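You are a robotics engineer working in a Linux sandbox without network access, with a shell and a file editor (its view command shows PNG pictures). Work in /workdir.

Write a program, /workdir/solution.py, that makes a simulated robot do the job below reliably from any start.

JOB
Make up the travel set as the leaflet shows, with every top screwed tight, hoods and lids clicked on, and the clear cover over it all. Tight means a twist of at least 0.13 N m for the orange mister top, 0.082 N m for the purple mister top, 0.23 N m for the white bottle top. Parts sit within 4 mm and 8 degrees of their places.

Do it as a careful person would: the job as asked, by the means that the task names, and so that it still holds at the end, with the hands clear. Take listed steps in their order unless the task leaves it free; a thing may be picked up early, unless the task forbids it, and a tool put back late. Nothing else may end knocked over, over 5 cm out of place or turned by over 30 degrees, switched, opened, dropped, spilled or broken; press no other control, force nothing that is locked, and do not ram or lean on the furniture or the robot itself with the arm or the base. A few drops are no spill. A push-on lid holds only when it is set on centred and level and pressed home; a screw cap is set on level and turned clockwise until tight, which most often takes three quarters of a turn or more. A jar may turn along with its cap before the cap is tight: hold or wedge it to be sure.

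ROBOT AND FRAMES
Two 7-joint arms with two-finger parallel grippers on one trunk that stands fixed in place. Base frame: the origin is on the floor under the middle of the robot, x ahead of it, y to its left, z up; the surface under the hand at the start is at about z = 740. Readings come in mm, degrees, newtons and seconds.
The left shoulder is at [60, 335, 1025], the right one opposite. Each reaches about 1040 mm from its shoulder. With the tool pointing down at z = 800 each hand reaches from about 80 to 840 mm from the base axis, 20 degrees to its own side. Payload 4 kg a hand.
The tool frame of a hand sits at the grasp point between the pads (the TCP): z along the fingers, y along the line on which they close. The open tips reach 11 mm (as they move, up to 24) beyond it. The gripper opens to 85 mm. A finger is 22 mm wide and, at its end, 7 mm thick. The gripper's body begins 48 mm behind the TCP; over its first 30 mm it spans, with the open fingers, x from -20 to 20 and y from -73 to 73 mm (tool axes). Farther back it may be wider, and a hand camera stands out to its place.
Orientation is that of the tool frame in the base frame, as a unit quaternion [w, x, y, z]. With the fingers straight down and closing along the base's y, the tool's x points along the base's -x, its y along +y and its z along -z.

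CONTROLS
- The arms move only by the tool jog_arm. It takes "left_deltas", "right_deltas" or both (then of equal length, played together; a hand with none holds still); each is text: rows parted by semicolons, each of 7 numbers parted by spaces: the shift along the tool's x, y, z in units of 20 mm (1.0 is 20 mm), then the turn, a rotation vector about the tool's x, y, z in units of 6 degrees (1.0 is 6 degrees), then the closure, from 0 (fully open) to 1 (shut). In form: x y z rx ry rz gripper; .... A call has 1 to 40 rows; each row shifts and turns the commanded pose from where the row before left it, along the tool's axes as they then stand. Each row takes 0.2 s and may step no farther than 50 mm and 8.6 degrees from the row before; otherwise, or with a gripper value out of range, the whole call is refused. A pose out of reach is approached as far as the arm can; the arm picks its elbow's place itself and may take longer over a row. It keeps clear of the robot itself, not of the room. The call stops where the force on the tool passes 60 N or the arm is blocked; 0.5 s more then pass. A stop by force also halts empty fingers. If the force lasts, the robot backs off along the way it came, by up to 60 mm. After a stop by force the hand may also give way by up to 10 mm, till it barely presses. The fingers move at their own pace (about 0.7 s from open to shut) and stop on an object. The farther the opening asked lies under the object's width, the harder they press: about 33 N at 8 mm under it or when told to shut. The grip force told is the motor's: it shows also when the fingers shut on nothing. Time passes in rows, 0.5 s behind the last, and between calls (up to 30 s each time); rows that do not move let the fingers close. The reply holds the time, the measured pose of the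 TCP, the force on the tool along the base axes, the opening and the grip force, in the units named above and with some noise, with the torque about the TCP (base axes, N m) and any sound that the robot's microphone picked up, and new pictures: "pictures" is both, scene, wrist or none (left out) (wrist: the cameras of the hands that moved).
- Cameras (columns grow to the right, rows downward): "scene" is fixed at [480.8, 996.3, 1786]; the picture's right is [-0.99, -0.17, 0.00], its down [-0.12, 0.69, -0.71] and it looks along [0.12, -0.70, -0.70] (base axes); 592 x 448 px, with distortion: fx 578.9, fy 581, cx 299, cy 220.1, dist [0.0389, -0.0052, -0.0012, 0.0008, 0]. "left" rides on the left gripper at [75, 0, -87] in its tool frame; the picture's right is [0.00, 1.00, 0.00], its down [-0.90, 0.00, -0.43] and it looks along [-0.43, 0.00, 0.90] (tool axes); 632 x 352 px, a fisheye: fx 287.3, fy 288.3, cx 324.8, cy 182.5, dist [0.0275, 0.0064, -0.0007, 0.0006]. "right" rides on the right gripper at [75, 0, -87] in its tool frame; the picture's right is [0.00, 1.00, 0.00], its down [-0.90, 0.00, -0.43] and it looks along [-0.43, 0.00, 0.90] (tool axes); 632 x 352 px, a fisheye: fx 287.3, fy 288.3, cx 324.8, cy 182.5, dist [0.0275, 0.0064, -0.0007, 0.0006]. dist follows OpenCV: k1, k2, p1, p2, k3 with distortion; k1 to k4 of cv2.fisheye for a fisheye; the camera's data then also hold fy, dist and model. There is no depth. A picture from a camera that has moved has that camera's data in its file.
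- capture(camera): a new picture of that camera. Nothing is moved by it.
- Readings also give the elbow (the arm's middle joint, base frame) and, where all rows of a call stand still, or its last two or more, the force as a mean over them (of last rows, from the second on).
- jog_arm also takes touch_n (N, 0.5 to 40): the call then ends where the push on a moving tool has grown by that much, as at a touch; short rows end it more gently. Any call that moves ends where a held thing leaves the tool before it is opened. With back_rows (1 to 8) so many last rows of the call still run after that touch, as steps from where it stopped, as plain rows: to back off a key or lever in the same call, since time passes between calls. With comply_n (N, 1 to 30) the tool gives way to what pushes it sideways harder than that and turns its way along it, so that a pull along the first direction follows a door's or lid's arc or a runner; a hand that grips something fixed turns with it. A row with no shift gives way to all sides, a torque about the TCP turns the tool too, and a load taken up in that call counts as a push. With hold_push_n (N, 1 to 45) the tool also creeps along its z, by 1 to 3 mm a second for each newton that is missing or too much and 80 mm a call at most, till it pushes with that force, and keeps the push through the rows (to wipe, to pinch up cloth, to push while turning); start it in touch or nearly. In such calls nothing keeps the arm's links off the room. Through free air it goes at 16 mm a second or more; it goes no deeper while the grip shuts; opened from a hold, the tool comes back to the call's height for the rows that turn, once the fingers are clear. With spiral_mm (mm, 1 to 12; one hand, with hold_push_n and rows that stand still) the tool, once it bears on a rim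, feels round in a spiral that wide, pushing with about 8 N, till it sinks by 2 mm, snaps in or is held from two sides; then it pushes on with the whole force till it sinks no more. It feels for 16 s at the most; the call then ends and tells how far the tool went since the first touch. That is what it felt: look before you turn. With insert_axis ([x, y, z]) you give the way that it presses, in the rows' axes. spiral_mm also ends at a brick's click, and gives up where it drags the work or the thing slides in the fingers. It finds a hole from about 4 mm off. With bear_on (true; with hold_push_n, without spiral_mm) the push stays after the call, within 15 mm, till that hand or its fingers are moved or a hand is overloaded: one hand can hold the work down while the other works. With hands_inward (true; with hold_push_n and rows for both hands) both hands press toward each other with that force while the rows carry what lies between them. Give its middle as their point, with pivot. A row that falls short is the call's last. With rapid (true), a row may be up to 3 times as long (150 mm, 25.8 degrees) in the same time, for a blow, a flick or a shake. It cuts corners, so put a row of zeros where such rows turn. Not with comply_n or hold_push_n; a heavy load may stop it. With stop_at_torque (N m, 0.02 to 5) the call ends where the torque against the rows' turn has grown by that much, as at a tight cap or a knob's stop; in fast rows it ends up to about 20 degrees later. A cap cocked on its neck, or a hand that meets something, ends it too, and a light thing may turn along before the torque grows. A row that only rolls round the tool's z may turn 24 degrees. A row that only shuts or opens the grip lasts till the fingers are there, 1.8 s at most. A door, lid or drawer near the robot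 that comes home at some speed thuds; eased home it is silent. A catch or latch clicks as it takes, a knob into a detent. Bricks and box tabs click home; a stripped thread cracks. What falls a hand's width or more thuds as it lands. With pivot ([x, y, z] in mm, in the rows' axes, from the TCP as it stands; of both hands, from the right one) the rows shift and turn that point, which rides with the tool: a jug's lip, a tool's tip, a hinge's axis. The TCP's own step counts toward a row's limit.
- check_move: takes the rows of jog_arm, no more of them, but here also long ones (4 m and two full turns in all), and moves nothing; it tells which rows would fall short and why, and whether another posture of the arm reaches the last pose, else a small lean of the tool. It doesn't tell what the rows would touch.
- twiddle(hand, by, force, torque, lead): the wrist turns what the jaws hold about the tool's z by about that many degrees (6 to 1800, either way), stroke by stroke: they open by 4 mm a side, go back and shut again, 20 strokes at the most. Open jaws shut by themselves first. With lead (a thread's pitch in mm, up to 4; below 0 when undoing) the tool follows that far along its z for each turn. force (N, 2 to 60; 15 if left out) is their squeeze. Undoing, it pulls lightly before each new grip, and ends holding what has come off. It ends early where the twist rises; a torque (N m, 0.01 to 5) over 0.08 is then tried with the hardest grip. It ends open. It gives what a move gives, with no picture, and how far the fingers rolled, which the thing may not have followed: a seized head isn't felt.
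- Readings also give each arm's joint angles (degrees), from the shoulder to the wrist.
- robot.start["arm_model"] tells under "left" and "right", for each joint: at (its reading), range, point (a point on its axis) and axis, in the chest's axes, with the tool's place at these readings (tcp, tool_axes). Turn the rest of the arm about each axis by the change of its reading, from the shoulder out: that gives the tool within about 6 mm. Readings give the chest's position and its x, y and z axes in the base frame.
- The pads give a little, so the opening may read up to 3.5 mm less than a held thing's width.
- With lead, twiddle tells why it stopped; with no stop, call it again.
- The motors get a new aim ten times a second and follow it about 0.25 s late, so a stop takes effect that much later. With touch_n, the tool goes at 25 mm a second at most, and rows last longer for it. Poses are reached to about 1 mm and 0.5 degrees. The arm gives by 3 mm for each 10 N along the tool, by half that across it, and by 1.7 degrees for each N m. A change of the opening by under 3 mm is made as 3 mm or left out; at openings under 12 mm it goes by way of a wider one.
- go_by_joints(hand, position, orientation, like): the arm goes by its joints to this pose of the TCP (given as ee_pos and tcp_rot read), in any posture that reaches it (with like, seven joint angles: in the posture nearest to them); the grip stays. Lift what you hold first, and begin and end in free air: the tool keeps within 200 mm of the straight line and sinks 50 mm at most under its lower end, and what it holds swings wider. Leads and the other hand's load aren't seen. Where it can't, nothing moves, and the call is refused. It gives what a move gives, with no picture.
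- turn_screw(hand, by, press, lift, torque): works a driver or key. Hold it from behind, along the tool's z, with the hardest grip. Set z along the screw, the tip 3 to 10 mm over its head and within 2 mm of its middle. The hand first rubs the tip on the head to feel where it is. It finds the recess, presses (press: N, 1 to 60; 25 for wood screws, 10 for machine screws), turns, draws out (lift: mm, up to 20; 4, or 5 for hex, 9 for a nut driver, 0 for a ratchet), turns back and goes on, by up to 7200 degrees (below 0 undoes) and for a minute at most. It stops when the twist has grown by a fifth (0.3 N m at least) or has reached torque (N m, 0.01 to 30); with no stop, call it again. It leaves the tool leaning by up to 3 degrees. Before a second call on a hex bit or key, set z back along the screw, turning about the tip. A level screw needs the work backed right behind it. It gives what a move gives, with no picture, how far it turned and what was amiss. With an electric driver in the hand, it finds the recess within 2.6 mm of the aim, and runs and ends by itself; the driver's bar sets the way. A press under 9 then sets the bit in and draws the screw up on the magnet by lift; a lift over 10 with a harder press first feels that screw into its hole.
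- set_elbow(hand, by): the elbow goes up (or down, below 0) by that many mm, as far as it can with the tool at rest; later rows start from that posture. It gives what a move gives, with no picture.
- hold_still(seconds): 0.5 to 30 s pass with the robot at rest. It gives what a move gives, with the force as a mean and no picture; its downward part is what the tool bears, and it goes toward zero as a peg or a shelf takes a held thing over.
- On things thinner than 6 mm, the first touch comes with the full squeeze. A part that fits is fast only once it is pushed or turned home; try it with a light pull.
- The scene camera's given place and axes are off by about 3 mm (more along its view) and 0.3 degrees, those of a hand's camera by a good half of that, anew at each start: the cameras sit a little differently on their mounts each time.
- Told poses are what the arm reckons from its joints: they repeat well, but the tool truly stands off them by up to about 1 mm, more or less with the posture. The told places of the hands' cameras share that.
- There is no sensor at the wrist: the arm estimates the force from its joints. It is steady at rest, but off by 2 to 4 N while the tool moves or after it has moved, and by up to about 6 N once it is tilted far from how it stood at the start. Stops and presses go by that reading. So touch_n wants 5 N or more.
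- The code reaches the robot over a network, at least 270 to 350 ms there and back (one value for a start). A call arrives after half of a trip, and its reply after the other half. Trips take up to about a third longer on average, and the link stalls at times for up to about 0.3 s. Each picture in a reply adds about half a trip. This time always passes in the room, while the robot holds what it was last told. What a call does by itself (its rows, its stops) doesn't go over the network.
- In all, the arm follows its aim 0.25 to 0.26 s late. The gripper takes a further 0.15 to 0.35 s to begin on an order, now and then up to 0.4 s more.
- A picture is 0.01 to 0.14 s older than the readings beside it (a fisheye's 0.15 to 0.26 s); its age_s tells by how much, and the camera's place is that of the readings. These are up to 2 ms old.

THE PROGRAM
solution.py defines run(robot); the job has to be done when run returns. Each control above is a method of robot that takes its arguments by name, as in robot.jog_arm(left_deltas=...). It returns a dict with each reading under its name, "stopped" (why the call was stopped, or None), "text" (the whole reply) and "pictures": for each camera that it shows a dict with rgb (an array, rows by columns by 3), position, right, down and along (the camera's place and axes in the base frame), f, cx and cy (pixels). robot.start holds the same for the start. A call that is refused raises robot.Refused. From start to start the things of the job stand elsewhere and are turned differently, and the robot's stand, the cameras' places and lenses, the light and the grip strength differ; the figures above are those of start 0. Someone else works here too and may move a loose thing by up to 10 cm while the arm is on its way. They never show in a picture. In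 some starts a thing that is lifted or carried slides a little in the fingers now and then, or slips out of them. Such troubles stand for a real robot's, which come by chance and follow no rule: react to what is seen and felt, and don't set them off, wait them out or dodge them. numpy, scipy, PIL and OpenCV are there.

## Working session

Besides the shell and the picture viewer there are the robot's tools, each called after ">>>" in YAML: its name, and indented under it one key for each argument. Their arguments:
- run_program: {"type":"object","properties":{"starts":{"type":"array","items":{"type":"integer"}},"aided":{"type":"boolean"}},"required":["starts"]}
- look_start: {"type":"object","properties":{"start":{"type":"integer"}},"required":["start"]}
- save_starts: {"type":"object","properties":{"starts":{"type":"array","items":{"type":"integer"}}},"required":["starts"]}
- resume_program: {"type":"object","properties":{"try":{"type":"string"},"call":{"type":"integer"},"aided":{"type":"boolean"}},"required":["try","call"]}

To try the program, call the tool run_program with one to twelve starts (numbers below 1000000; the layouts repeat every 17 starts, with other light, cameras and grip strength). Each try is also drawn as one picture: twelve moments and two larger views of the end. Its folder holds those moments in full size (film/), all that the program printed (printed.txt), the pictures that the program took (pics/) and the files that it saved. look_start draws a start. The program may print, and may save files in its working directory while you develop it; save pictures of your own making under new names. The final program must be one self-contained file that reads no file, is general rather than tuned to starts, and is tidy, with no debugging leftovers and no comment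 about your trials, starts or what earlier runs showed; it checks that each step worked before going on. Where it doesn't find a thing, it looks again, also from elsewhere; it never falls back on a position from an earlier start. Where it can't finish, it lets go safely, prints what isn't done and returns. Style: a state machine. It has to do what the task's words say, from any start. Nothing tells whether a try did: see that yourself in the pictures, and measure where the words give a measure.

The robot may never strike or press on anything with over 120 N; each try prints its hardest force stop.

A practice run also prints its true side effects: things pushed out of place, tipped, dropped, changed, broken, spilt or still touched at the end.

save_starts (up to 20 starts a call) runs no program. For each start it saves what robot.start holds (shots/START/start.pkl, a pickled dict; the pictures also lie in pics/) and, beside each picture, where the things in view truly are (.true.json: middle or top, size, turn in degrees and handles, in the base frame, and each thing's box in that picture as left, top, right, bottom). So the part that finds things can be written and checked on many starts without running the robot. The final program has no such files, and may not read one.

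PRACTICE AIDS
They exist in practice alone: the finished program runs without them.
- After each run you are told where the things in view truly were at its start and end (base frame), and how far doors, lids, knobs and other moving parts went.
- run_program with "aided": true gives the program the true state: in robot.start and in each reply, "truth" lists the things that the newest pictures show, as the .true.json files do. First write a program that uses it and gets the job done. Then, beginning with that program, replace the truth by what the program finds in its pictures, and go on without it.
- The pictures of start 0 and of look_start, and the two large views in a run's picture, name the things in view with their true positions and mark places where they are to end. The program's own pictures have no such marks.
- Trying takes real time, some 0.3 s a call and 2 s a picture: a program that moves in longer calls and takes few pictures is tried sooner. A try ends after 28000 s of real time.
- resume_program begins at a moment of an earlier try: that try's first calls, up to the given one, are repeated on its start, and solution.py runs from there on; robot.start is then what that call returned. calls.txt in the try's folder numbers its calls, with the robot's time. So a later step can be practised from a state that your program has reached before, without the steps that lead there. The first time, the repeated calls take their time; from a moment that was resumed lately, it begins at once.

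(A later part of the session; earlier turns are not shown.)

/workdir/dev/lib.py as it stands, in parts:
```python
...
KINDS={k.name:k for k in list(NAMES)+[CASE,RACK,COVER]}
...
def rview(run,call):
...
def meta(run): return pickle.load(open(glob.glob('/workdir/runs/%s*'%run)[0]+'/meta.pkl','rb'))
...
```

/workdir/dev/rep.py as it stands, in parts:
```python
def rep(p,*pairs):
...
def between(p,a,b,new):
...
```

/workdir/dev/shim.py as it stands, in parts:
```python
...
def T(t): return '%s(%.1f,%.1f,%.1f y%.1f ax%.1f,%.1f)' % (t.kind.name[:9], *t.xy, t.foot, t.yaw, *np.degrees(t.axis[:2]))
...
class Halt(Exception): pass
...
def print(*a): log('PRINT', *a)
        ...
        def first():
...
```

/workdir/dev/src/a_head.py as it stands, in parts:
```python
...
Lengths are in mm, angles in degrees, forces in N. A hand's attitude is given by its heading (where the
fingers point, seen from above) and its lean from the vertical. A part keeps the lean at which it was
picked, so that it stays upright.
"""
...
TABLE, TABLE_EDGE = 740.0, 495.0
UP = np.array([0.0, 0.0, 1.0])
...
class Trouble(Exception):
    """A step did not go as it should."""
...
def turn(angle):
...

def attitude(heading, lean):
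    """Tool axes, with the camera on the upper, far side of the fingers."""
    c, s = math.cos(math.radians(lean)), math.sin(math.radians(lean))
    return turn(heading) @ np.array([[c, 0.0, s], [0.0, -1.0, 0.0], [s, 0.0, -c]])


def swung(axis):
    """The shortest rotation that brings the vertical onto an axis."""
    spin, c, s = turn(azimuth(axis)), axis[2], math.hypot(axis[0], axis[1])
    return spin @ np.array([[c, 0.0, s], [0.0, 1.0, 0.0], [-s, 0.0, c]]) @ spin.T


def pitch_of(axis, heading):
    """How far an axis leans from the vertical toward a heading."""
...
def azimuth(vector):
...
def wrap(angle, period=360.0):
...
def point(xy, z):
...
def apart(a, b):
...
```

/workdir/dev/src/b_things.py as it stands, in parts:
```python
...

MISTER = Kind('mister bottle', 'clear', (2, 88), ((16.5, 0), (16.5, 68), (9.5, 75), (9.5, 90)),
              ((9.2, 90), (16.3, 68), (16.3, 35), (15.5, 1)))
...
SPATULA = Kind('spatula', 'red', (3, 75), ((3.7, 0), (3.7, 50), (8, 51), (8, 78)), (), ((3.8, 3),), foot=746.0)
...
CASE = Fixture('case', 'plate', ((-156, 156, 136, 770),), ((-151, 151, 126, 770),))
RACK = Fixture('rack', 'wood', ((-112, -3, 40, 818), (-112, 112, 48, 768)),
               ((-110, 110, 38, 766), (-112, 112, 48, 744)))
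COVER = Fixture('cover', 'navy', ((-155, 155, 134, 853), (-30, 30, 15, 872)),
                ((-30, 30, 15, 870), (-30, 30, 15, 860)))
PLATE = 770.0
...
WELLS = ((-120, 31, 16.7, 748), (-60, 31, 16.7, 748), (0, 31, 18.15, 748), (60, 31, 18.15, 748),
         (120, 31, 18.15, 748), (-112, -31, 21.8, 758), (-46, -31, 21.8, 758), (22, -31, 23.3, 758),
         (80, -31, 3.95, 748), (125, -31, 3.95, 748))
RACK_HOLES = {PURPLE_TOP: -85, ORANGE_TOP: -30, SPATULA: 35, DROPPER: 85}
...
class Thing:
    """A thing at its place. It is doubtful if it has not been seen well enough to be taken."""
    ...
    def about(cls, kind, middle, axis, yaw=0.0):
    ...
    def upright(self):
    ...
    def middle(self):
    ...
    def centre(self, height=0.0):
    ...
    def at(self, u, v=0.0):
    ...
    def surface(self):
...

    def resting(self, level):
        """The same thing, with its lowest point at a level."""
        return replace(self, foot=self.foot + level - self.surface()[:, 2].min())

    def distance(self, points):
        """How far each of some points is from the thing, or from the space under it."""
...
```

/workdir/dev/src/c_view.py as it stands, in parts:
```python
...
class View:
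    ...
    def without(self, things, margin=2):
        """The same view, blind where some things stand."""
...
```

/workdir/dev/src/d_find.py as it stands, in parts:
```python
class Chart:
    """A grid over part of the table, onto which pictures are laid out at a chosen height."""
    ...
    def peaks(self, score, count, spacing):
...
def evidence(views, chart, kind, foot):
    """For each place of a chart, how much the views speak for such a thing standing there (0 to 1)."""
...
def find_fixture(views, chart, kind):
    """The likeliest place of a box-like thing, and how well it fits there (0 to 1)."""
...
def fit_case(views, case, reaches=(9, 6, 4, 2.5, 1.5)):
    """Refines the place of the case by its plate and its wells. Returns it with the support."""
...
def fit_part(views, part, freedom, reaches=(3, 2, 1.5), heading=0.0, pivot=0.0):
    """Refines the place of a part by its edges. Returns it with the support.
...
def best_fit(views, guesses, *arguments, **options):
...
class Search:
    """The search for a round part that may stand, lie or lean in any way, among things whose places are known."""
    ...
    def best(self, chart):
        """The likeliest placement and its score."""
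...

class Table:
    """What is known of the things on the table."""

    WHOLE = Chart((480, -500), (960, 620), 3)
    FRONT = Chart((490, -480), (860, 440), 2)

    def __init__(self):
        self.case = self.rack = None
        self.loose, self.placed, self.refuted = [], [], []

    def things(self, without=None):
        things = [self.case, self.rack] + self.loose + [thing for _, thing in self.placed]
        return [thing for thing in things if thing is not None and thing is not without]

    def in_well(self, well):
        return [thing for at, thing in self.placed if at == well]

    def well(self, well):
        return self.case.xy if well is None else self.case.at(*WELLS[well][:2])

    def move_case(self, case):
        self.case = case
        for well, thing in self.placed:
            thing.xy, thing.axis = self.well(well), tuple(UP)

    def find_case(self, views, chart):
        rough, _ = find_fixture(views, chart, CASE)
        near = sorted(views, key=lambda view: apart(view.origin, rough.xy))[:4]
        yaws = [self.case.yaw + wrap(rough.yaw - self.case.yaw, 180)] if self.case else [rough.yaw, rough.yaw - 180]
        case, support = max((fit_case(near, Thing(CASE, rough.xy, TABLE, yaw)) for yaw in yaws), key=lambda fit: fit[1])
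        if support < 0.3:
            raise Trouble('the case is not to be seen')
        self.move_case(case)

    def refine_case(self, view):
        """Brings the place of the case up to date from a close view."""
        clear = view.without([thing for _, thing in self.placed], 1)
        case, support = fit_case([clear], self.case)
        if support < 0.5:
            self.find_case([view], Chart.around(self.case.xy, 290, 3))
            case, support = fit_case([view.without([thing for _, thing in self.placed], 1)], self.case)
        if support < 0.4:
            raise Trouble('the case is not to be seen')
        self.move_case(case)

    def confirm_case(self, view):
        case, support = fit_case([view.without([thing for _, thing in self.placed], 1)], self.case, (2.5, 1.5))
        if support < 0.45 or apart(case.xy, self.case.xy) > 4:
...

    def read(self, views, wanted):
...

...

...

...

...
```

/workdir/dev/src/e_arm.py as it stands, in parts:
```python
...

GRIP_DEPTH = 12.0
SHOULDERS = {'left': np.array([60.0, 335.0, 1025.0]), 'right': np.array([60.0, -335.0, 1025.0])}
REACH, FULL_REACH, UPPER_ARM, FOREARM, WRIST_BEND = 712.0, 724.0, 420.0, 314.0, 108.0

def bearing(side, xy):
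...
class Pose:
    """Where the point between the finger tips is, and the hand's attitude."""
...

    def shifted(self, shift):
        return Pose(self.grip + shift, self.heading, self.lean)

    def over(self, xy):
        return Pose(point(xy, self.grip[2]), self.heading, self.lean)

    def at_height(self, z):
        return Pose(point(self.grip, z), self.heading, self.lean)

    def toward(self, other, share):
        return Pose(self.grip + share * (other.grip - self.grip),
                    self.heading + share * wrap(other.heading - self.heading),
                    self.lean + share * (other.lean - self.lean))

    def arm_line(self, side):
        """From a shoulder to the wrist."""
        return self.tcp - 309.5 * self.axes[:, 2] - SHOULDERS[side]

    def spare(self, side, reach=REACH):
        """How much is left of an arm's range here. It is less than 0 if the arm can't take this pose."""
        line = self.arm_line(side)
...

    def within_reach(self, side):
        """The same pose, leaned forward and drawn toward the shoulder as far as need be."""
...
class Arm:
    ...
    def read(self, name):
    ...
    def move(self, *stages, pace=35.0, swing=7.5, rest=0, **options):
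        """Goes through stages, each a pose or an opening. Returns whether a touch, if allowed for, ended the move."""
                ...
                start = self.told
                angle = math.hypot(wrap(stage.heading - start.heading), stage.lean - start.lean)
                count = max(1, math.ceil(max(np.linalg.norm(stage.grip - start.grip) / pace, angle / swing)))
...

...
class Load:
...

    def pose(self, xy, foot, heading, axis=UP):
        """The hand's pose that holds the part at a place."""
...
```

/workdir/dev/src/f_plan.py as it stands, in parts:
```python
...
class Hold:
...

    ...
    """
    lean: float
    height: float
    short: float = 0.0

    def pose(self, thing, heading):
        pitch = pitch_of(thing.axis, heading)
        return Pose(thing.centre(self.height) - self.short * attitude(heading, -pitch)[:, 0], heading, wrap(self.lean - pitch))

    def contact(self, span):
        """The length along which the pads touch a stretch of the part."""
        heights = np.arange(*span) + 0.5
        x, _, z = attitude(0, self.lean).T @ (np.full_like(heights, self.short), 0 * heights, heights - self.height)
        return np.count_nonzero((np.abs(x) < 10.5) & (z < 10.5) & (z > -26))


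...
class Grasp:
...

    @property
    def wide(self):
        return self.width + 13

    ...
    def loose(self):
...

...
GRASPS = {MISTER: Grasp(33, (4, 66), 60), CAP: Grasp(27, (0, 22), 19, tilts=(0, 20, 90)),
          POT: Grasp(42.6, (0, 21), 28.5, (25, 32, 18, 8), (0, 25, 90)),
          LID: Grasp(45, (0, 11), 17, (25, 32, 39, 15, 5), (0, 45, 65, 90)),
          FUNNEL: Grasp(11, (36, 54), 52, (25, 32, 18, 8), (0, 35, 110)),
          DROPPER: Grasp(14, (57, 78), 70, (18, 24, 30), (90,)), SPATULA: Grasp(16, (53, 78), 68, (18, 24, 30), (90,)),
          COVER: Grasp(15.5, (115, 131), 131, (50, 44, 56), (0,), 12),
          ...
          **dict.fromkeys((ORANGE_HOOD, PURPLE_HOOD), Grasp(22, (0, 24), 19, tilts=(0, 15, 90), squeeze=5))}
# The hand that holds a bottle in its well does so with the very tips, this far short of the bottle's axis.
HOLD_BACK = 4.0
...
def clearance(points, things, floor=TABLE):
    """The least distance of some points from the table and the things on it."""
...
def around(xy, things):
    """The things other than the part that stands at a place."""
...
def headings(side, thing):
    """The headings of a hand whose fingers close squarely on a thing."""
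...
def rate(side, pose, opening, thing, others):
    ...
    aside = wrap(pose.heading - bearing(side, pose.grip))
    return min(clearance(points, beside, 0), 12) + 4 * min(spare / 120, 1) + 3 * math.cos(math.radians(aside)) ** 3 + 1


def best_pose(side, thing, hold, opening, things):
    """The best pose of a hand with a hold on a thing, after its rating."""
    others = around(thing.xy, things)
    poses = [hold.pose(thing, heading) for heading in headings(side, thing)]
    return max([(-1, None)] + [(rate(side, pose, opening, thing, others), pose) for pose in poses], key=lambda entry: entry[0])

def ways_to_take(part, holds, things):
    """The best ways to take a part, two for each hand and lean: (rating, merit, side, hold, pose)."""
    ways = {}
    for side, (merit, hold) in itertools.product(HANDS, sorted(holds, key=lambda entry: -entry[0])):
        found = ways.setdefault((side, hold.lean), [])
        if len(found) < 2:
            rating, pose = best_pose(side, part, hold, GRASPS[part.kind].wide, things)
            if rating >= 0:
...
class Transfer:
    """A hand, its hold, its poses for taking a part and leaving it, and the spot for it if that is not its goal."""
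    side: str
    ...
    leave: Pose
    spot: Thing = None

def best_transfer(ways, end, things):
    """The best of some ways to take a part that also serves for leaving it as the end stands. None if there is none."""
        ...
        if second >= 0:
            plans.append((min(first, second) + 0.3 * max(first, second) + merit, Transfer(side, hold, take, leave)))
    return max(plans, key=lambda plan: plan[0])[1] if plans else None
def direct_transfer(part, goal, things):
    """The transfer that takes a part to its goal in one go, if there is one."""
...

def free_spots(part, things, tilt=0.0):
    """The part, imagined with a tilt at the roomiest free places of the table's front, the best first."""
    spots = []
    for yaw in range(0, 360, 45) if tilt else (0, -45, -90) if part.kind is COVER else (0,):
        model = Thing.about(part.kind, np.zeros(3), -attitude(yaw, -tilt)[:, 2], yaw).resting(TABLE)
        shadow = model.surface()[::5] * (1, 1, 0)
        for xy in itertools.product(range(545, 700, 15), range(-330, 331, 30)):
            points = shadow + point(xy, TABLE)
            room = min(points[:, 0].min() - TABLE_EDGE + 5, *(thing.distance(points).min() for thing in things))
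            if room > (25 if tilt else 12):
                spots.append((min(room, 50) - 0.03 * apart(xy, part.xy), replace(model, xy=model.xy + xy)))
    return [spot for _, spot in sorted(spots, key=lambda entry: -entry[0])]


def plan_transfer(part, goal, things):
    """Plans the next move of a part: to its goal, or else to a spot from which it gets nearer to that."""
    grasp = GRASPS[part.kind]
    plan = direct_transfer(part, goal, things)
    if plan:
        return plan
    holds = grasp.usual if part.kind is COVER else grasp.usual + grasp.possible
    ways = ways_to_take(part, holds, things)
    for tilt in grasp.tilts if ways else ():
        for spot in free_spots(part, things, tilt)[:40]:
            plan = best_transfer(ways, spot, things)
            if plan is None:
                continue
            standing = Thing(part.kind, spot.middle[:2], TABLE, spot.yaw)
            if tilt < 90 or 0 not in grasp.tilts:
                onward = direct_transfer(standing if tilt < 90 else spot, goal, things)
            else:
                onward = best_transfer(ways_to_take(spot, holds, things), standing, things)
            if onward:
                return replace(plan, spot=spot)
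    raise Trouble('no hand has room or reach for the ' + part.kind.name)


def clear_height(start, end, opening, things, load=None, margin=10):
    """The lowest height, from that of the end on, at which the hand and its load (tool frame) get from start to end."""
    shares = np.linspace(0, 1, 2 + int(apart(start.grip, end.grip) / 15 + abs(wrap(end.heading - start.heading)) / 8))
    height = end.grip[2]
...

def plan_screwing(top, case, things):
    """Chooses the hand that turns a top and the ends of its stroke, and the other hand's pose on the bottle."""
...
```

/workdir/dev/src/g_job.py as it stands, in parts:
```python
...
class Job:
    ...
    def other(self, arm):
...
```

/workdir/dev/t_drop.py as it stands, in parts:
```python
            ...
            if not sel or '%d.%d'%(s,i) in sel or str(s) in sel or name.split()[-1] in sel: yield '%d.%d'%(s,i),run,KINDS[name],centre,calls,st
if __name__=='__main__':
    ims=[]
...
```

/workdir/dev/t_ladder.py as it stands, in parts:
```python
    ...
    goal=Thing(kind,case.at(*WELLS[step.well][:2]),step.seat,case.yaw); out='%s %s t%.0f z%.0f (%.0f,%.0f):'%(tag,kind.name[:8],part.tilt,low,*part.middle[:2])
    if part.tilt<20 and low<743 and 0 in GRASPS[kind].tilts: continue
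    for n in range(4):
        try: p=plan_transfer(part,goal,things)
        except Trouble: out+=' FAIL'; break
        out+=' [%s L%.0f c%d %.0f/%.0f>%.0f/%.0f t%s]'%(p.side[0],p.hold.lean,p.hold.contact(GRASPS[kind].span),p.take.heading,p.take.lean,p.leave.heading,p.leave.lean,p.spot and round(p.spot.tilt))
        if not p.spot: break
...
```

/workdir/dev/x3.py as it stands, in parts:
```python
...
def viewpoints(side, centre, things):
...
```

View /workdir/v/a.png

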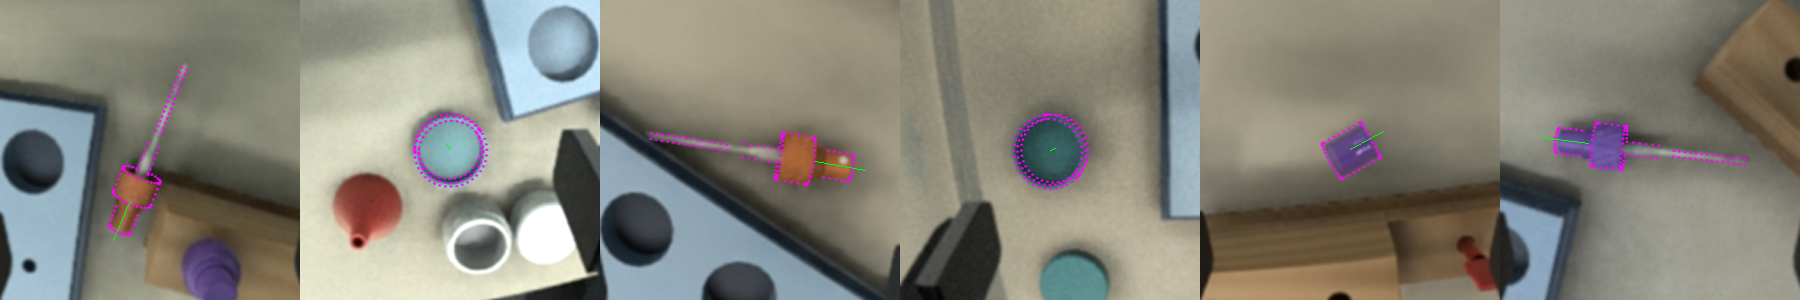

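```bash
cd /workdir/dev; cat > p.py <<'EOF'
exec(open('/workdir/dev/rep.py').read())
between('a_head.py','def attitude(','def swung(','''def attitude(heading, lean, roll=0.0):
    """Tool axes, with the camera on the upper, far side of the fingers."""
    (c, cr), (s, sr) = np.cos(np.radians((lean, roll))), np.sin(np.radians((lean, roll)))
    return turn(heading) @ np.array([[c, 0.0, s], [-s * sr, -cr, c * sr], [s * cr, -sr, -c * cr]])


''')
rep('a_head.py','''fingers point, seen from above) and its lean from the vertical. A part keeps the lean at which it was
picked, so that it stays upright.''','''fingers point, seen from above), its lean from the vertical and its roll about the heading.''')
between('e_arm.py','    lean: float\n','    @property\n    def tcp','''    lean: float
    roll: float = 0.0

    @classmethod
    def of(cls, tcp, axes):
        heading = azimuth(axes[:, 1]) + 90
        x, _, z = turn(heading)[:, 0] @ axes
        return cls(tcp + GRIP_DEPTH * axes[:, 2], wrap(heading), azimuth((x, z)), -math.degrees(math.asin(axes[2, 1])))

    @property
    def axes(self):
        return attitude(self.heading, self.lean, self.roll)

''')
between('e_arm.py','    def shifted(','    def arm_line','''    def shifted(self, shift):
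        return replace(self, grip=self.grip + shift)

    def over(self, xy):
        return replace(self, grip=point(xy, self.grip[2]))

    def at_height(self, z):
        return replace(self, grip=point(self.grip, z))

    def turn_to(self, other):
        return np.array([wrap(other.heading - self.heading), other.lean - self.lean, other.roll - self.roll])

    def toward(self, other, share):
        return Pose(self.grip + share * (other.grip - self.grip),
                    *((self.heading, self.lean, self.roll) + share * self.turn_to(other)))

''')
rep('e_arm.py',"angle = math.hypot(wrap(stage.heading - start.heading), stage.lean - start.lean)","angle = np.linalg.norm(start.turn_to(stage))",
'"""How much is left','"""How much is left')
rep('f_plan.py',"""    def pose(self, thing, heading):
        pitch = pitch_of(thing.axis, heading)
        return Pose(thing.centre(self.height) - self.short * attitude(heading, -pitch)[:, 0], heading, wrap(self.lean - pitch))
""","""    def pose(self, thing, heading, roll=0.0):
        pitch = pitch_of(thing.axis, heading)
        grip = thing.centre(self.height) - self.short * attitude(heading, -pitch, roll)[:, 0]
        return Pose(grip, heading, wrap(self.lean - pitch), roll)
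""","""def best_pose(side, thing, hold, opening, things):""","""def best_pose(side, thing, hold, opening, things, rolls=(0,)):""",
"poses = [hold.pose(thing, heading) for heading in headings(side, thing)]","poses = [hold.pose(thing, heading, roll) for heading in headings(side, thing) for roll in rolls]",
"""    ways = {}
""","""    ways, rolls = {}, (0, 16, -16) if abs(part.tilt - 90) < 10 else (0,)
""","GRASPS[part.kind].wide, things)","GRASPS[part.kind].wide, things, rolls)",
"""    return min(clearance(points, beside, 0), 12) + 4 * min(spare / 120, 1) + 3 * math.cos(math.radians(aside)) ** 3 + 1
""","""    return (min(clearance(points, beside, 0), 12) + 4 * min(spare / 120, 1) + 3 * math.cos(math.radians(aside)) ** 3
            + 6 - abs(pose.roll) / 3)
""","(0, 45, 65, 90)","(0, 45, 65, 86)",
"abs(wrap(end.heading - start.heading)) / 8","np.linalg.norm(start.turn_to(end)) / 8")
between('f_plan.py','def free_spots(','def clear_height(','''def free_spots(part, things, tilt=0.0):
    """The part, imagined with a tilt at the roomiest free places of the table's front, the best first."""
    chart, spots = Chart((TABLE_EDGE - 10, -500), (900, 500), 5), []
    ground = np.stack([chart.x, chart.y, np.full_like(chart.x, TABLE)], -1)
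    room = np.min([chart.x - TABLE_EDGE] + [thing.distance(ground) for thing in things], 0).astype(np.float32)
    for yaw in range(0, 360, 45) if tilt else (0, -45, -90) if part.kind is COVER else (0,):
        model = Thing.about(part.kind, np.zeros(3), -attitude(yaw, -tilt)[:, 2], yaw).resting(TABLE)
        shadow = np.zeros((81, 81), np.uint8)
        cv2.fillConvexPoly(shadow, cv2.convexHull(np.round(model.surface()[:, :2] / chart.pitch + 40).astype(np.int32)), 1)
        left = cv2.erode(room, shadow)
        score = np.minimum(left, 50) + 30 - 0.03 * np.hypot(chart.x - part.xy[0], chart.y - part.xy[1])
        score *= (left > (25 if tilt else 12)) * (chart.x < 700) * (np.abs(chart.y) < 340)
        spots += [(value, replace(model, xy=model.xy + xy)) for xy, value in chart.peaks(score, 6 if tilt else 14, 45) if value > 0]
    return [spot for _, spot in sorted(spots, key=lambda entry: -entry[0])]


def plan_transfer(part, goal, things, tilts):
    """The next move of a part: to its goal, or else to a spot, at one of some tilts, from which it gets there.

    None if there is no such move.
    """
    grasp, plan = GRASPS[part.kind], direct_transfer(part, goal, things)
    if plan or not tilts:
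        return plan
    ways = ways_to_take(part, grasp.usual + (grasp.possible if part.kind is not COVER else []), things)
    for tilt in tilts:
        plans = (best_transfer(ways, spot, things) for spot in free_spots(part, things, tilt))
        for plan in itertools.islice(filter(None, plans), 8):
            spot = plan.end
            if tilt < LYING and plan_transfer(settled(spot), goal, things, ()):
                return plan
            if tilt > LYING and plan_transfer(spot, goal, things, [other for other in tilts if other < LYING]):
                return plan
    return None


def settled(part):
    """A part as it comes to rest on the table once it is let go."""
    return part if part.tilt > LYING else Thing(part.kind, part.middle[:2], TABLE, part.yaw)


''')
rep('f_plan.py','''and leaving it, and the spot for it if that is not its goal."""''','''and for leaving it, and the part as it is left."""''',"    spot: Thing = None","    end: Thing","Transfer(side, hold, take, leave)","Transfer(side, hold, take, leave, end)",
"# The hand that holds a bottle","# A part that is set down with a greater tilt stays lying.\nLYING = 80.0\n# The hand that holds a bottle")
s=open('t_ladder.py').read()
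s=s.replace("""        try: p=plan_transfer(part,goal,things)
        except Trouble: out+=' FAIL'; break
""","""        p=plan_transfer(part,goal,things,GRASPS[kind].tilts)
        if not p: out+=' FAIL'; break
        spot=None if p.end is goal else p.end
""").replace('p.spot','spot').replace("p.take.lean,","p.take.lean,p.take.roll,").replace("%.0f/%.0f>","%.0f/%.0f/%.0f>").replace("if part.tilt<20 and low<743 and 0 in","if part.tilt<20 and 0 in")
open('t_ladder.py','w').write(s)
EOF
python p.py; python - <<'EOF'
exec(open('/workdir/dev/lib.py').read())
for h,l,r in ((20,30,15),(-120,-40,-16),(170,65,5)):
    p=Pose(np.array([1.,2,3]),h,l,r); q=Pose.of(p.tcp,p.axes); print(q,np.linalg.det(p.axes),np.abs(p.axes-Rotation.from_rotvec(p.ahead*r,degrees=True).as_matrix()@attitude(h,l)).max())
EOF
(timeout 570 python t_ladder.py 5 6 > /tmp/a.txt 2>&1 & timeout 570 python t_ladder.py 7 8 > /tmp/b.txt 2>&1; wait); cat /tmp/a.txt /tmp/b.txt
```

```text
Pose(grip=array([1., 2., 3.]), heading=20.0, lean=29.999999999999996, roll=14.999999999999998) 1.0000000000000002 1.1102230246251565e-16
Pose(grip=array([1., 2., 3.]), heading=-120.0, lean=-39.999999999999986, roll=-16.0) 0.9999999999999998 2.220446049250313e-16
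Pose(grip=array([1., 2., 3.]), heading=170.0, lean=65.0, roll=5.0) 1.0 1.1102230246251565e-16
5.1 orange m t88 z765 (737,30): FAIL 6s
5.2 orange h t88 z738 (702,-154): [r L95 c21 -32/7/0>0/5 t90] [r L75 c19 0/-15/0>30/62 t15] 13s
5.5 cream po t89 z740 (642,154): [l L-45 c21 -6/44/0>-100/-20 t25] 4s
5.6 pot lid t180 z737 (759,255): [l L-125 c8 -10/55/0>-90/-39 t86] [r L105 c11 90/19/0>10/60 t45] 23s
5.7 dropper t88 z741 (859,-275): [r L115 c10 6/27/0>-90/25 t90] [r L65 c10 -90/-25/0>25/65 tNone] 5s
5.8 spatula t91 z737 (720,-165): [r L105 c8 18/14/0>90/15 t90] [r L65 c10 90/-25/0>-6/65 tNone] 4s
5.9 purple m t88 z763 (729,-95): FAIL 6s
5.12 pot lid t180 z741 (759,255): [l L-115 c7 -10/65/0>-90/-29 t86] [l L85 c11 90/-1/0>0/40 t45] 23s
5.13 cream po t89 z741 (646,191): [l L-35 c21 -1/54/0>-80/-10 t25] 4s
5.14 pink bot t89 z739 (607,-168): [r L-25 c28 89/64/0>-45/-25 t0] 2s
6.1 orange m t94 z738 (766,-148): FAIL 4s
6.2 orange h t88 z736 (686,-310): [r L105 c7 12/17/0>0/15 t90] [r L75 c19 0/-15/0>30/62 t15] 13s
6.4 green bo t90 z740 (572,-76): [l L95 c21 -56/5/0>-90/5 t90] [l L65 c23 -90/-25/0>-56/65 t0] 16s
6.5 pot lid t180 z740 (605,217): [l L155 c11 -80/-25/0>0/69 t86] [l L85 c11 0/-1/0>-10/40 t45] 36s
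6.7 spatula t89 z737 (656,-153): [r L-85 c21 4/4/0>-90/5 t90] [r L55 c10 90/-35/0>5/55 tNone] 5s
6.8 purple m t123 z739 (760,92): [l L135 c8 -14/12/0>-90/45 t90] [l L65 c16 -90/-25/0>-12/65 tNone] 3s
6.10 yellow b t49 z737 (635,-96): [r L65 c23 9/16/0>62/65 t0] 3s
6.11 pot lid t180 z737 (742,218): FAIL 15s
6.12 white bo t91 z739 (663,-164): [r L-35 c10 -29/56/16>86/-35 t0] 3s
7.1 orange m t89 z741 (825,15): FAIL 2s
7.4 green bo t89 z770 (715,-25): [l L105 c22 -28/16/0>-45/15 t90] [r L65 c24 -45/-25/0>38/65 t0] 11s
7.5 pot lid t180 z740 (743,278): [l L155 c9 -100/-25/0>45/69 t86] [l L85 c11 45/-1/0>-10/40 t45] 27s
7.6 purple m t153 z745 (749,47): FAIL 6s
7.7 purple h t90 z741 (782,-222): FAIL 2s
7.8 white bo t92 z740 (556,-239): [r L55 c19 38/-37/0>-38/55 t0] 3s
7.12 pink bot t89 z769 (670,-26): [l L115 c24 -17/26/0>-90/25 t90] [l L65 c23 -90/-25/0>-53/65 t0] 7s
8.1 orange m t80 z747 (863,64): [l L-55 c16 28/25/-16>-90/35 t90] [r L65 c16 90/-25/0>21/65 tNone] 4s
8.2 orange h t91 z768 (671,-51): [r L105 c7 -20/14/0>-0/15 t90] [r L85 c21 -0/-5/0>-20/71 t15] 16s
8.6 funnel t109 z740 (591,197): [l L-45 c10 62/64/0>-83/-45 t0] 3s
8.7 dropper t88 z740 (632,-235): [r L-95 c16 52/-7/0>-90/-5 t90] [r L65 c10 90/-25/0>11/65 tNone] 6s
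8.8 spatula t0 z738 (759,-273): [r L5 c22 90/5/0>-1/5 tNone] 0s
8.9 purple m t92 z740 (777,-151): [r L95 c10 98/3/-16>-90/5 t90] [r L45 c16 -90/-45/0>34/45 tNone] 6s
8.10 purple h t28 z738 (724,-297): [r L37 c18 -19/64/0>5/37 t0] 2s
```

```bash
cd /workdir/dev; cat > p.py <<'EOF'
exec(open('/workdir/dev/rep.py').read())
rep('e_arm.py',"""        return np.array([wrap(other.heading - self.heading), other.lean - self.lean, other.roll - self.roll])
""","""        \"\"\"The changes of heading, lean and roll on the way to another pose. A wide turn goes by the front.\"\"\"
        swing = wrap(other.heading - self.heading)
        swing = swing if abs(swing) < 120 else wrap(other.heading) - wrap(self.heading)
        return np.array([swing, other.lean - self.lean, other.roll - self.roll])
""")
between('e_arm.py','    def pose(self, xy, foot, heading, axis=UP):',None,'''    def pose(self, thing, heading, roll=0.0):
        """The hand's pose in which the part is where a thing stands."""
        lean = wrap(math.degrees(math.atan2(self.axis[0], -self.axis[2])) - pitch_of(thing.axis, heading))
        return Pose(thing.centre() - attitude(heading, lean, roll) @ (self.foot - (0, 0, GRIP_DEPTH)), heading, lean, roll)
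''')
rep('b_things.py',"""    def resting(self, level):""","""    @property
    def highest(self):
        return self.surface()[:, 2].max()

    def resting(self, level):""")

between('d_find.py','class Table:',None,'''class Table:
    """What is known of the things on the table."""

    WHOLE = Chart((480, -500), (960, 620), 3)
    FRONT = Chart((490, -480), (860, 440), 2)
    REACHABLE = Chart((490, -520), (900, 520), 4)

    def __init__(self):
        self.case = self.rack = None
        self.loose, self.placed, self.refuted = [], [], []

    def things(self, without=None):
        things = [self.case, self.rack] + self.loose + [thing for _, thing in self.placed]
        return [thing for thing in things if thing is not None and thing is not without]

    def in_well(self, well):
        return [thing for at, thing in self.placed if at == well]

    def well(self, well, case=None):
        case = case or self.case
        return case.xy if well is None else case.at(*WELLS[well][:2])

    def move_case(self, case):
        self.case = case
        for well, thing in self.placed:
            thing.xy, thing.axis = self.well(well), tuple(UP)

    def _fit_case(self, views, case, *reaches):
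        """Fits the case by what its contents leave in sight."""
        contents = [replace(thing, xy=self.well(well, case)) for well, thing in self.placed if well is not None]
        return fit_case([view.without(contents, 1) for view in views], case, *reaches)

    def find_case(self, views, chart):
        rough, _ = find_fixture(views, chart, CASE)
        if self.case:
            guesses = [self.case, replace(rough, yaw=self.case.yaw + wrap(rough.yaw - self.case.yaw, 180))]
        else:
            guesses = [rough, replace(rough, yaw=rough.yaw - 180)]
        fits = [self._fit_case(sorted(views, key=lambda view: apart(view.origin, case.xy))[:4], case) for case in guesses]
        case, support = max(fits, key=lambda fit: fit[1])
        if support < 0.3:
            raise Trouble('the case is not to be seen')
        self.move_case(case)

    def refine_case(self, view):
        """Brings the place of the case up to date from a close view."""
        case, support = self._fit_case([view], self.case)
        if support < 0.5:
            self.find_case([view], Chart.around(self.case.xy, 290, 3))
            case, support = self._fit_case([view], self.case)
        if support < 0.4:
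            raise Trouble('the case is not to be seen')
        self.move_case(case)

    def confirm_case(self, view):
        case, support = self._fit_case([view], self.case, (2.5, 1.5))
        if support < 0.45 or apart(case.xy, self.case.xy) > 4:
            raise Trouble('the case is not where it was seen')

    def read(self, views, wanted):
        """Finds the case, the rack and the parts that are still wanted (a list of kinds).

        A part that doesn't stand where it stood before may have fallen, and is doubtful.
        """
        self.find_case(views, self.WHOLE)
        trusted = None if self.rack is None else [part for part in self.loose if part.in_order]
        self.loose = []
        bare = [view.without(self.things(self.rack)) for view in views]
        self._find_rack(bare, [kind for kind in RACK_HOLES if kind in wanted], trusted)
        cover, score = find_fixture(bare, self.WHOLE, COVER)
        covers = [cover] if COVER in wanted and score > 0.15 else []
        bare = [view.without([self.rack] + self.loose) for view in bare]
        self.loose += covers
        for kind in (kind for kind in LOOSE if kind in wanted):
            if kind is MISTER:
                bare = [view.without(covers) for view in bare]
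            found = self._find_standing(bare, kind, wanted.count(kind), trusted)
            self.loose += found
            bare = [view.without(found) for view in bare]
        for kind in dict.fromkeys(wanted):
            if kind is not COVER and sum(part.kind is kind for part in self.loose) < wanted.count(kind):
                part, score = Search(views, kind, self.things() + self.refuted).best(self.REACHABLE)
                if score > 0.02:
                    self.loose.append(replace(part, doubtful=True))

    @staticmethod
    def _sifted(finds, trusted):
        """The parts among some finds (part, score). More is asked of those in new places."""
        for part, _ in finds:
            part.doubtful = trusted is not None and not any(old.kind is part.kind and apart(old.xy, part.xy) < 8 for old in trusted)
        return [part for part, score in finds if score > (0.12 if part.doubtful else 0.04)]

    def _find_rack(self, views, contents, trusted):
        rack, _ = find_fixture(views, self.WHOLE, RACK)
        if self.rack:
            yaws = [self.rack.yaw + wrap(rack.yaw - self.rack.yaw, 180)]
        else:
            yaws = [rack.yaw, rack.yaw - 180]
        options = []
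        for turned in (replace(rack, yaw=yaw) for yaw in yaws):
            charts = [Chart.around(turned.at(RACK_HOLES[kind]), 14, 1) for kind in contents]
            peaks = [chart.peaks(evidence(views, chart, kind, kind.foot), 1, 1)[0] for chart, kind in zip(charts, contents)]
            finds = [(Thing(kind, xy, kind.foot, turned.yaw), score) for kind, (xy, score) in zip(contents, peaks)]
            options.append((sum(score for _, score in finds), turned, finds))
        _, self.rack, finds = max(options, key=lambda option: option[0])
        self.loose += self._sifted(finds, trusted)

    def _find_standing(self, views, kind, count, trusted):
        chart = self.FRONT
        score = evidence(views, chart, kind, TABLE)
        ground = np.stack([chart.x, chart.y, np.full_like(chart.x, TABLE + 1)], -1)
        for thing in self.things() + [thing for thing in self.refuted if thing.kind is kind]:
            score[thing.distance(ground) < kind.radius - 5] = 0
        return self._sifted([(Thing(kind, xy), value) for xy, value in chart.peaks(score, count, 2 * kind.radius - 2)], trusted)

    def disturbed(self, view):
        """Whether a loose thing near the hand stands elsewhere than it did."""
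        for thing in self.loose:
            if thing.kind is not COVER and thing.in_order and apart(thing.xy, view.origin) < 200:
                chart = Chart.around(thing.xy, 135, 2.5)
                score = evidence([view.without(self.things(thing))], chart, thing.kind, thing.foot)
                score[chart.x < TABLE_EDGE + 8] = 0
                away = np.hypot(chart.x - thing.xy[0], chart.y - thing.xy[1])
                if score[away < 112].max() > max(0.1, 3 * score[away < 9].max()):
                    return True
        return False

    def examine(self, views, part):
        """Finds out from some close views how a doubtful part stands or lies. Returns it as it is."""
        kind = part.kind
        self.loose.remove(part)
        search = Search(views, kind, self.things())
        found, score = search.best(Chart.around(part.middle, 70, 4))
        if score > 0.06:
            guesses = [replace(found, yaw=yaw) for yaw in (range(0, 180, 20) if kind is SPATULA else (0,))]
            found, support = best_fit(search.views, guesses, (2, 2, 2, 4, 4, 8), pivot=search.centre)
        if score <= 0.06 or support < (0.3 if kind is MISTER else 0.42):
            self.refuted.append(part)
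            raise Trouble('no %s is where one seemed to be' % kind.name)
        for level in (TABLE, PLATE):
            if -6 < found.surface()[:, 2].min() - level < 3.5:
                if abs(found.axis[2]) > 0.975 and kind not in RACK_HOLES:
                    found = Thing.about(kind, found.middle, np.sign(found.axis[2]) * UP)
                found = found.resting(level)
        self.loose.append(found)
        return found

    @staticmethod
    def locate(view, part):
        """Measures the place of a part in a close view from above."""
        if part.upright:
            rough, score = Table._spot(view, part)
            guesses = [replace(rough, xy=rough.xy + shift) for shift in itertools.product((0, -2.5, 2.5), repeat=2)]
            found, support = best_fit([view], guesses, (3, 3, 0.3, 0.1, 0.1, 5), (4, 3, 2, 1.5))
        else:
            found, support = fit_part([view], part, (2, 2, 0.3, 1, 1, 3), (4, 3, 2, 1.5), pivot=np.mean(part.kind.tinted))
            score = support
        if score < 0.05 or support < 0.25:
            part.doubtful = True
            raise Trouble('the %s is not where it was seen' % part.kind.name)
        part.xy, part.yaw = found.xy, found.yaw
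        if not part.upright:
            part.foot, part.axis = found.foot, found.axis

    @staticmethod
    def _spot(view, part):
        """The likeliest place, near the known one, of a standing part, and how well it fits there."""
        if part.kind is COVER:
            rough, score = find_fixture([view], Chart.around(part.xy, 70, 1.5), COVER)
            return replace(rough, yaw=part.yaw + wrap(rough.yaw - part.yaw, 180)), score
        chart = Chart.around(part.xy, 20 + part.kind.radius, 1)
        score = evidence([view], chart, part.kind, part.foot) * (np.hypot(chart.x - part.xy[0], chart.y - part.xy[1]) < 16)
        crest = score >= 0.6 * score.max()
        return replace(part, xy=np.array([chart.x[crest].mean(), chart.y[crest].mean()])), score.max()
''')
rep('b_things.py',"""    @property
    def top(self):""","""    @property
    def in_order(self):
        \"\"\"Whether it is known to stand as such things do at the start.\"\"\"
        return self.upright and abs(self.foot - self.kind.foot) < 2 and not self.doubtful

    @property
    def top(self):""")
rep('f_plan.py','def plan_screwing(','''def viewpoints(side, part, things):
    """Poses from which a hand's camera sees a part from close by and from several sides."""
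    heading, poses = bearing(side, part.middle), []
    for back, aside, lean in ((100, 0, 50), (30, 90, 30), (-25, 0, 20), (30, -90, 30)):
        camera = part.middle + turn(heading) @ (-back, aside, 175)
        poses.append(Pose(camera - attitude(heading, lean) @ CAMERA, heading, lean).within_reach(side))
    height = max(850, part.highest + 60, *(clear_height(a, b, 85, things, margin=25) for a, b in zip(poses, poses[1:])))
    return [pose.at_height(height).within_reach(side) for pose in poses]


def plan_screwing(''')
rep('e_arm.py','GRIP_DEPTH = 12.0\n','GRIP_DEPTH = 12.0\nCAMERA = np.array([75.0, 0.0, -87.0 - GRIP_DEPTH])\n')
EOF
python p.py; cat > t_slide.py <<'EOF'
exec(open('/workdir/dev/lib.py').read())
import time,collections
def slid(part,pose,height,shift,pitch):
    pivot=part.centre(height); axis=Rotation.from_rotvec(pitch*turn(pose.heading)[:,1],degrees=True).apply(part.axis)
    foot=pivot+turn(pose.heading)@shift-height*axis
    return replace(part,xy=foot[:2],foot=foot[2],axis=tuple(axis))
def wide(v,t,a,k,pose,H):
    G=[slid(t,pose,H,(x,0,z),p) for x in (-4,0,4) for z in (-5,0,5) for p in (-18,-12,-6,0,6,12,18)]
    return best_fit([v],G,(1.5,.3,1.5,.3,3,1),(3,2,1.5),**k)
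def desc(t,r,pose,H):
    d=turn(pose.heading).T@(r.centre(H)-t.centre(H)); return d[0],d[2],pitch_of(r.axis,pose.heading)-pitch_of(t.axis,pose.heading)
if __name__=='__main__':
  R=collections.defaultdict(list); rnd=np.random.default_rng(0)
  for run in sys.argv[1:]:
    for call,name,xy,foot,yaw,axis,freedom,a,k,res,s in meta(run)['fits']:
        if freedom[0]!=1.5: continue
        v=rview(run,call); t=Thing(KINDS[name],np.array(xy),foot,yaw,axis); pose=Pose.of(v.tcp,v.tool); H=k['pivot']
        r,s1=fit_part([v],t,freedom,*a,**k); r2,s2=wide(v,t,a,k,pose,H)
        P=(rnd.choice((-3,3)),rnd.choice((-4,4)),rnd.choice((-7,7))); t3=slid(r,pose,H,(P[0],0,P[1]),P[2]); r3,s3=fit_part([v],t3,freedom,*a,**k); r4,s4=wide(v,t3,a,k,pose,H)
        R[name.split()[-1] if 'mister b' not in name and 'white' not in name else name[:5]].append('%.2f+%.2f (%.0f %.0f %.0f)/%+.2f (%.0f %.0f %.0f)'%(s1,s2-s1,*desc(r,r2,pose,H),s4-s3,*desc(r,r4,pose,H)))
  for n,v in R.items(): print(n,' | '.join(v).replace('0.','.').replace('-0 ','0 ').replace('-0)','0)'))
EOF
(python t_slide.py 036_start3 036_start4 > /tmp/a.txt & python t_slide.py 038_start6 038_start9 > /tmp/b.txt; wait); cat /tmp/a.txt /tmp/b.txt
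```

```text
miste .56+.13 (0 -5 0)/+.13 (-1 -2 1) | .48+.23 (0 -6 1)/+.12 (-3 -9 -2) | .70+.00 (0 1 0)/+.29 (-1 -3 -1) | .61+.02 (0 -1 0)/+.07 (0 -4 0)
bottle .70+-.03 (0 0 0)/+.54 (0 0 0) | .75+.03 (0 1 0)/+.61 (0 0 0) | .73+-.01 (0 0 0)/+.59 (0 -1 0) | .80+.01 (0 3 0)/+.65 (0 0 0) | .81+-.00 (0 0 0)/+.63 (0 0 0) | .74+.05 (0 -4 0)/+.58 (0 -3 0)
top .52+.36 (-2 0 5)/+.62 (-2 0 5) | .55+.10 (-2 5 8)/+.34 (-2 0 6) | .54+.14 (-3 -5 10)/+.38 (-2 0 6) | .54+.16 (-3 -5 10)/+.02 (-2 4 6) | .55+.12 (-1 5 8)/+.12 (-2 0 6) | .80+.02 (0 -4 0)/+.59 (0 -1 0) | .84+-.00 (0 4 0)/+.38 (0 -1 0)
hood .80+.03 (0 -4 -5)/+.74 (0 -4 -5) | .68+.07 (0 0 -7)/+.33 (0 -1 -6)
white .79+.05 (0 0 -7)/+.66 (0 0 6) | .80+.07 (0 4 -7)/+.69 (0 0 6) | .77+.04 (0 -3 -6)/+.44 (0 0 -6)
pot .50+.21 (-1 4 -2)/+.29 (-2 0 -3) | .36+.32 (-4 -3 -1)/+.27 (-1 2 2) | .35+.18 (-1 -1 13)/+.21 (1 1 24) | .43+.09 (-3 0 1)/+.21 (-1 -3 26) | .43+.12 (-1 4 12)/+.25 (0 0 28) | .44+.09 (-3 0 1)/+.28 (-2 2 11)
miste .45+.06 (0 -6 1)/+.11 (-1 4 1) | .50+.02 (0 -5 -1)/+.28 (0 -10 -1) | .53+.26 (0 -6 -1)/+.24 (-1 4 2) | .62+.04 (0 -6 0)/+.20 (1 4 -2)
bottle .62+.01 (1 -5 -1)/+.47 (1 -9 -2) | .77+-.01 (0 0 0)/+.67 (0 2 0) | .73+.02 (0 1 0)/+.56 (0 0 0) | .75+.00 (0 0 0)/+.58 (0 0 0) | .70+.01 (-1 5 1)/+.35 (0 0 0) | .78+-.01 (0 1 0)/+.35 (0 1 0)
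top .80+.02 (0 -4 1)/+.61 (0 3 1) | .75+.07 (0 0 -3)/+.36 (0 -1 -3) | .86+.01 (0 -4 0)/+.61 (0 -3 0) | .79+.06 (0 -4 0)/+.57 (0 -3 0)
hood .71+.06 (0 -4 5)/+.44 (0 3 6) | .63+.02 (0 0 5)/+.47 (0 3 -4) | .73+.05 (0 -4 -6)/+.37 (0 -3 5) | .64+.04 (0 0 -6)/+.12 (0 -1 -5)
white .79+.02 (0 4 -1)/+.70 (0 4 11) | .83+.04 (0 4 -8)/+.76 (0 1 -8) | .81+.04 (0 5 -7)/+.73 (0 1 6) | .84+.03 (0 5 -7)/+.48 (0 0 -6) | .84+.03 (0 1 -7)/+.52 (0 0 -6) | .83+.05 (0 1 -7)/+.63 (0 4 6)
pot .70+.02 (-1 -3 0)/+.25 (0 -2 0) | .69+.03 (-1 -3 0)/+.22 (0 -2 0) | .69+-.00 (-1 -3 0)/+.28 (0 -3 0) | .66+.04 (0 -3 0)/+.30 (0 -3 0)
lid .73+.07 (3 0 19)/+.13 (1 -3 6) | .78+.02 (3 0 19)/+.32 (3 -1 19) | .73+.09 (-1 -5 4)/+.04 (1 -7 20) | .80+.03 (1 0 5)/+.69 (1 0 6)
funnel .82+-.00 (0 0 0)/+.59 (0 0 0) | .79+-.00 (0 0 0)/+.60 (-1 -3 0)
dropper .61+.03 (2 0 14)/+.44 (-4 -9 -1) | .67+.04 (-1 -4 0)/+.34 (1 3 0)
spatula .80+-.00 (-4 -5 12)/+.53 (0 -1 0) | .84+-.02 (0 0 0)/+.53 (3 9 1)
cover .67+.09 (1 -4 0)/+.31 (3 -2 0) | .67+.02 (1 -4 0)/+.51 (0 1 0)
```

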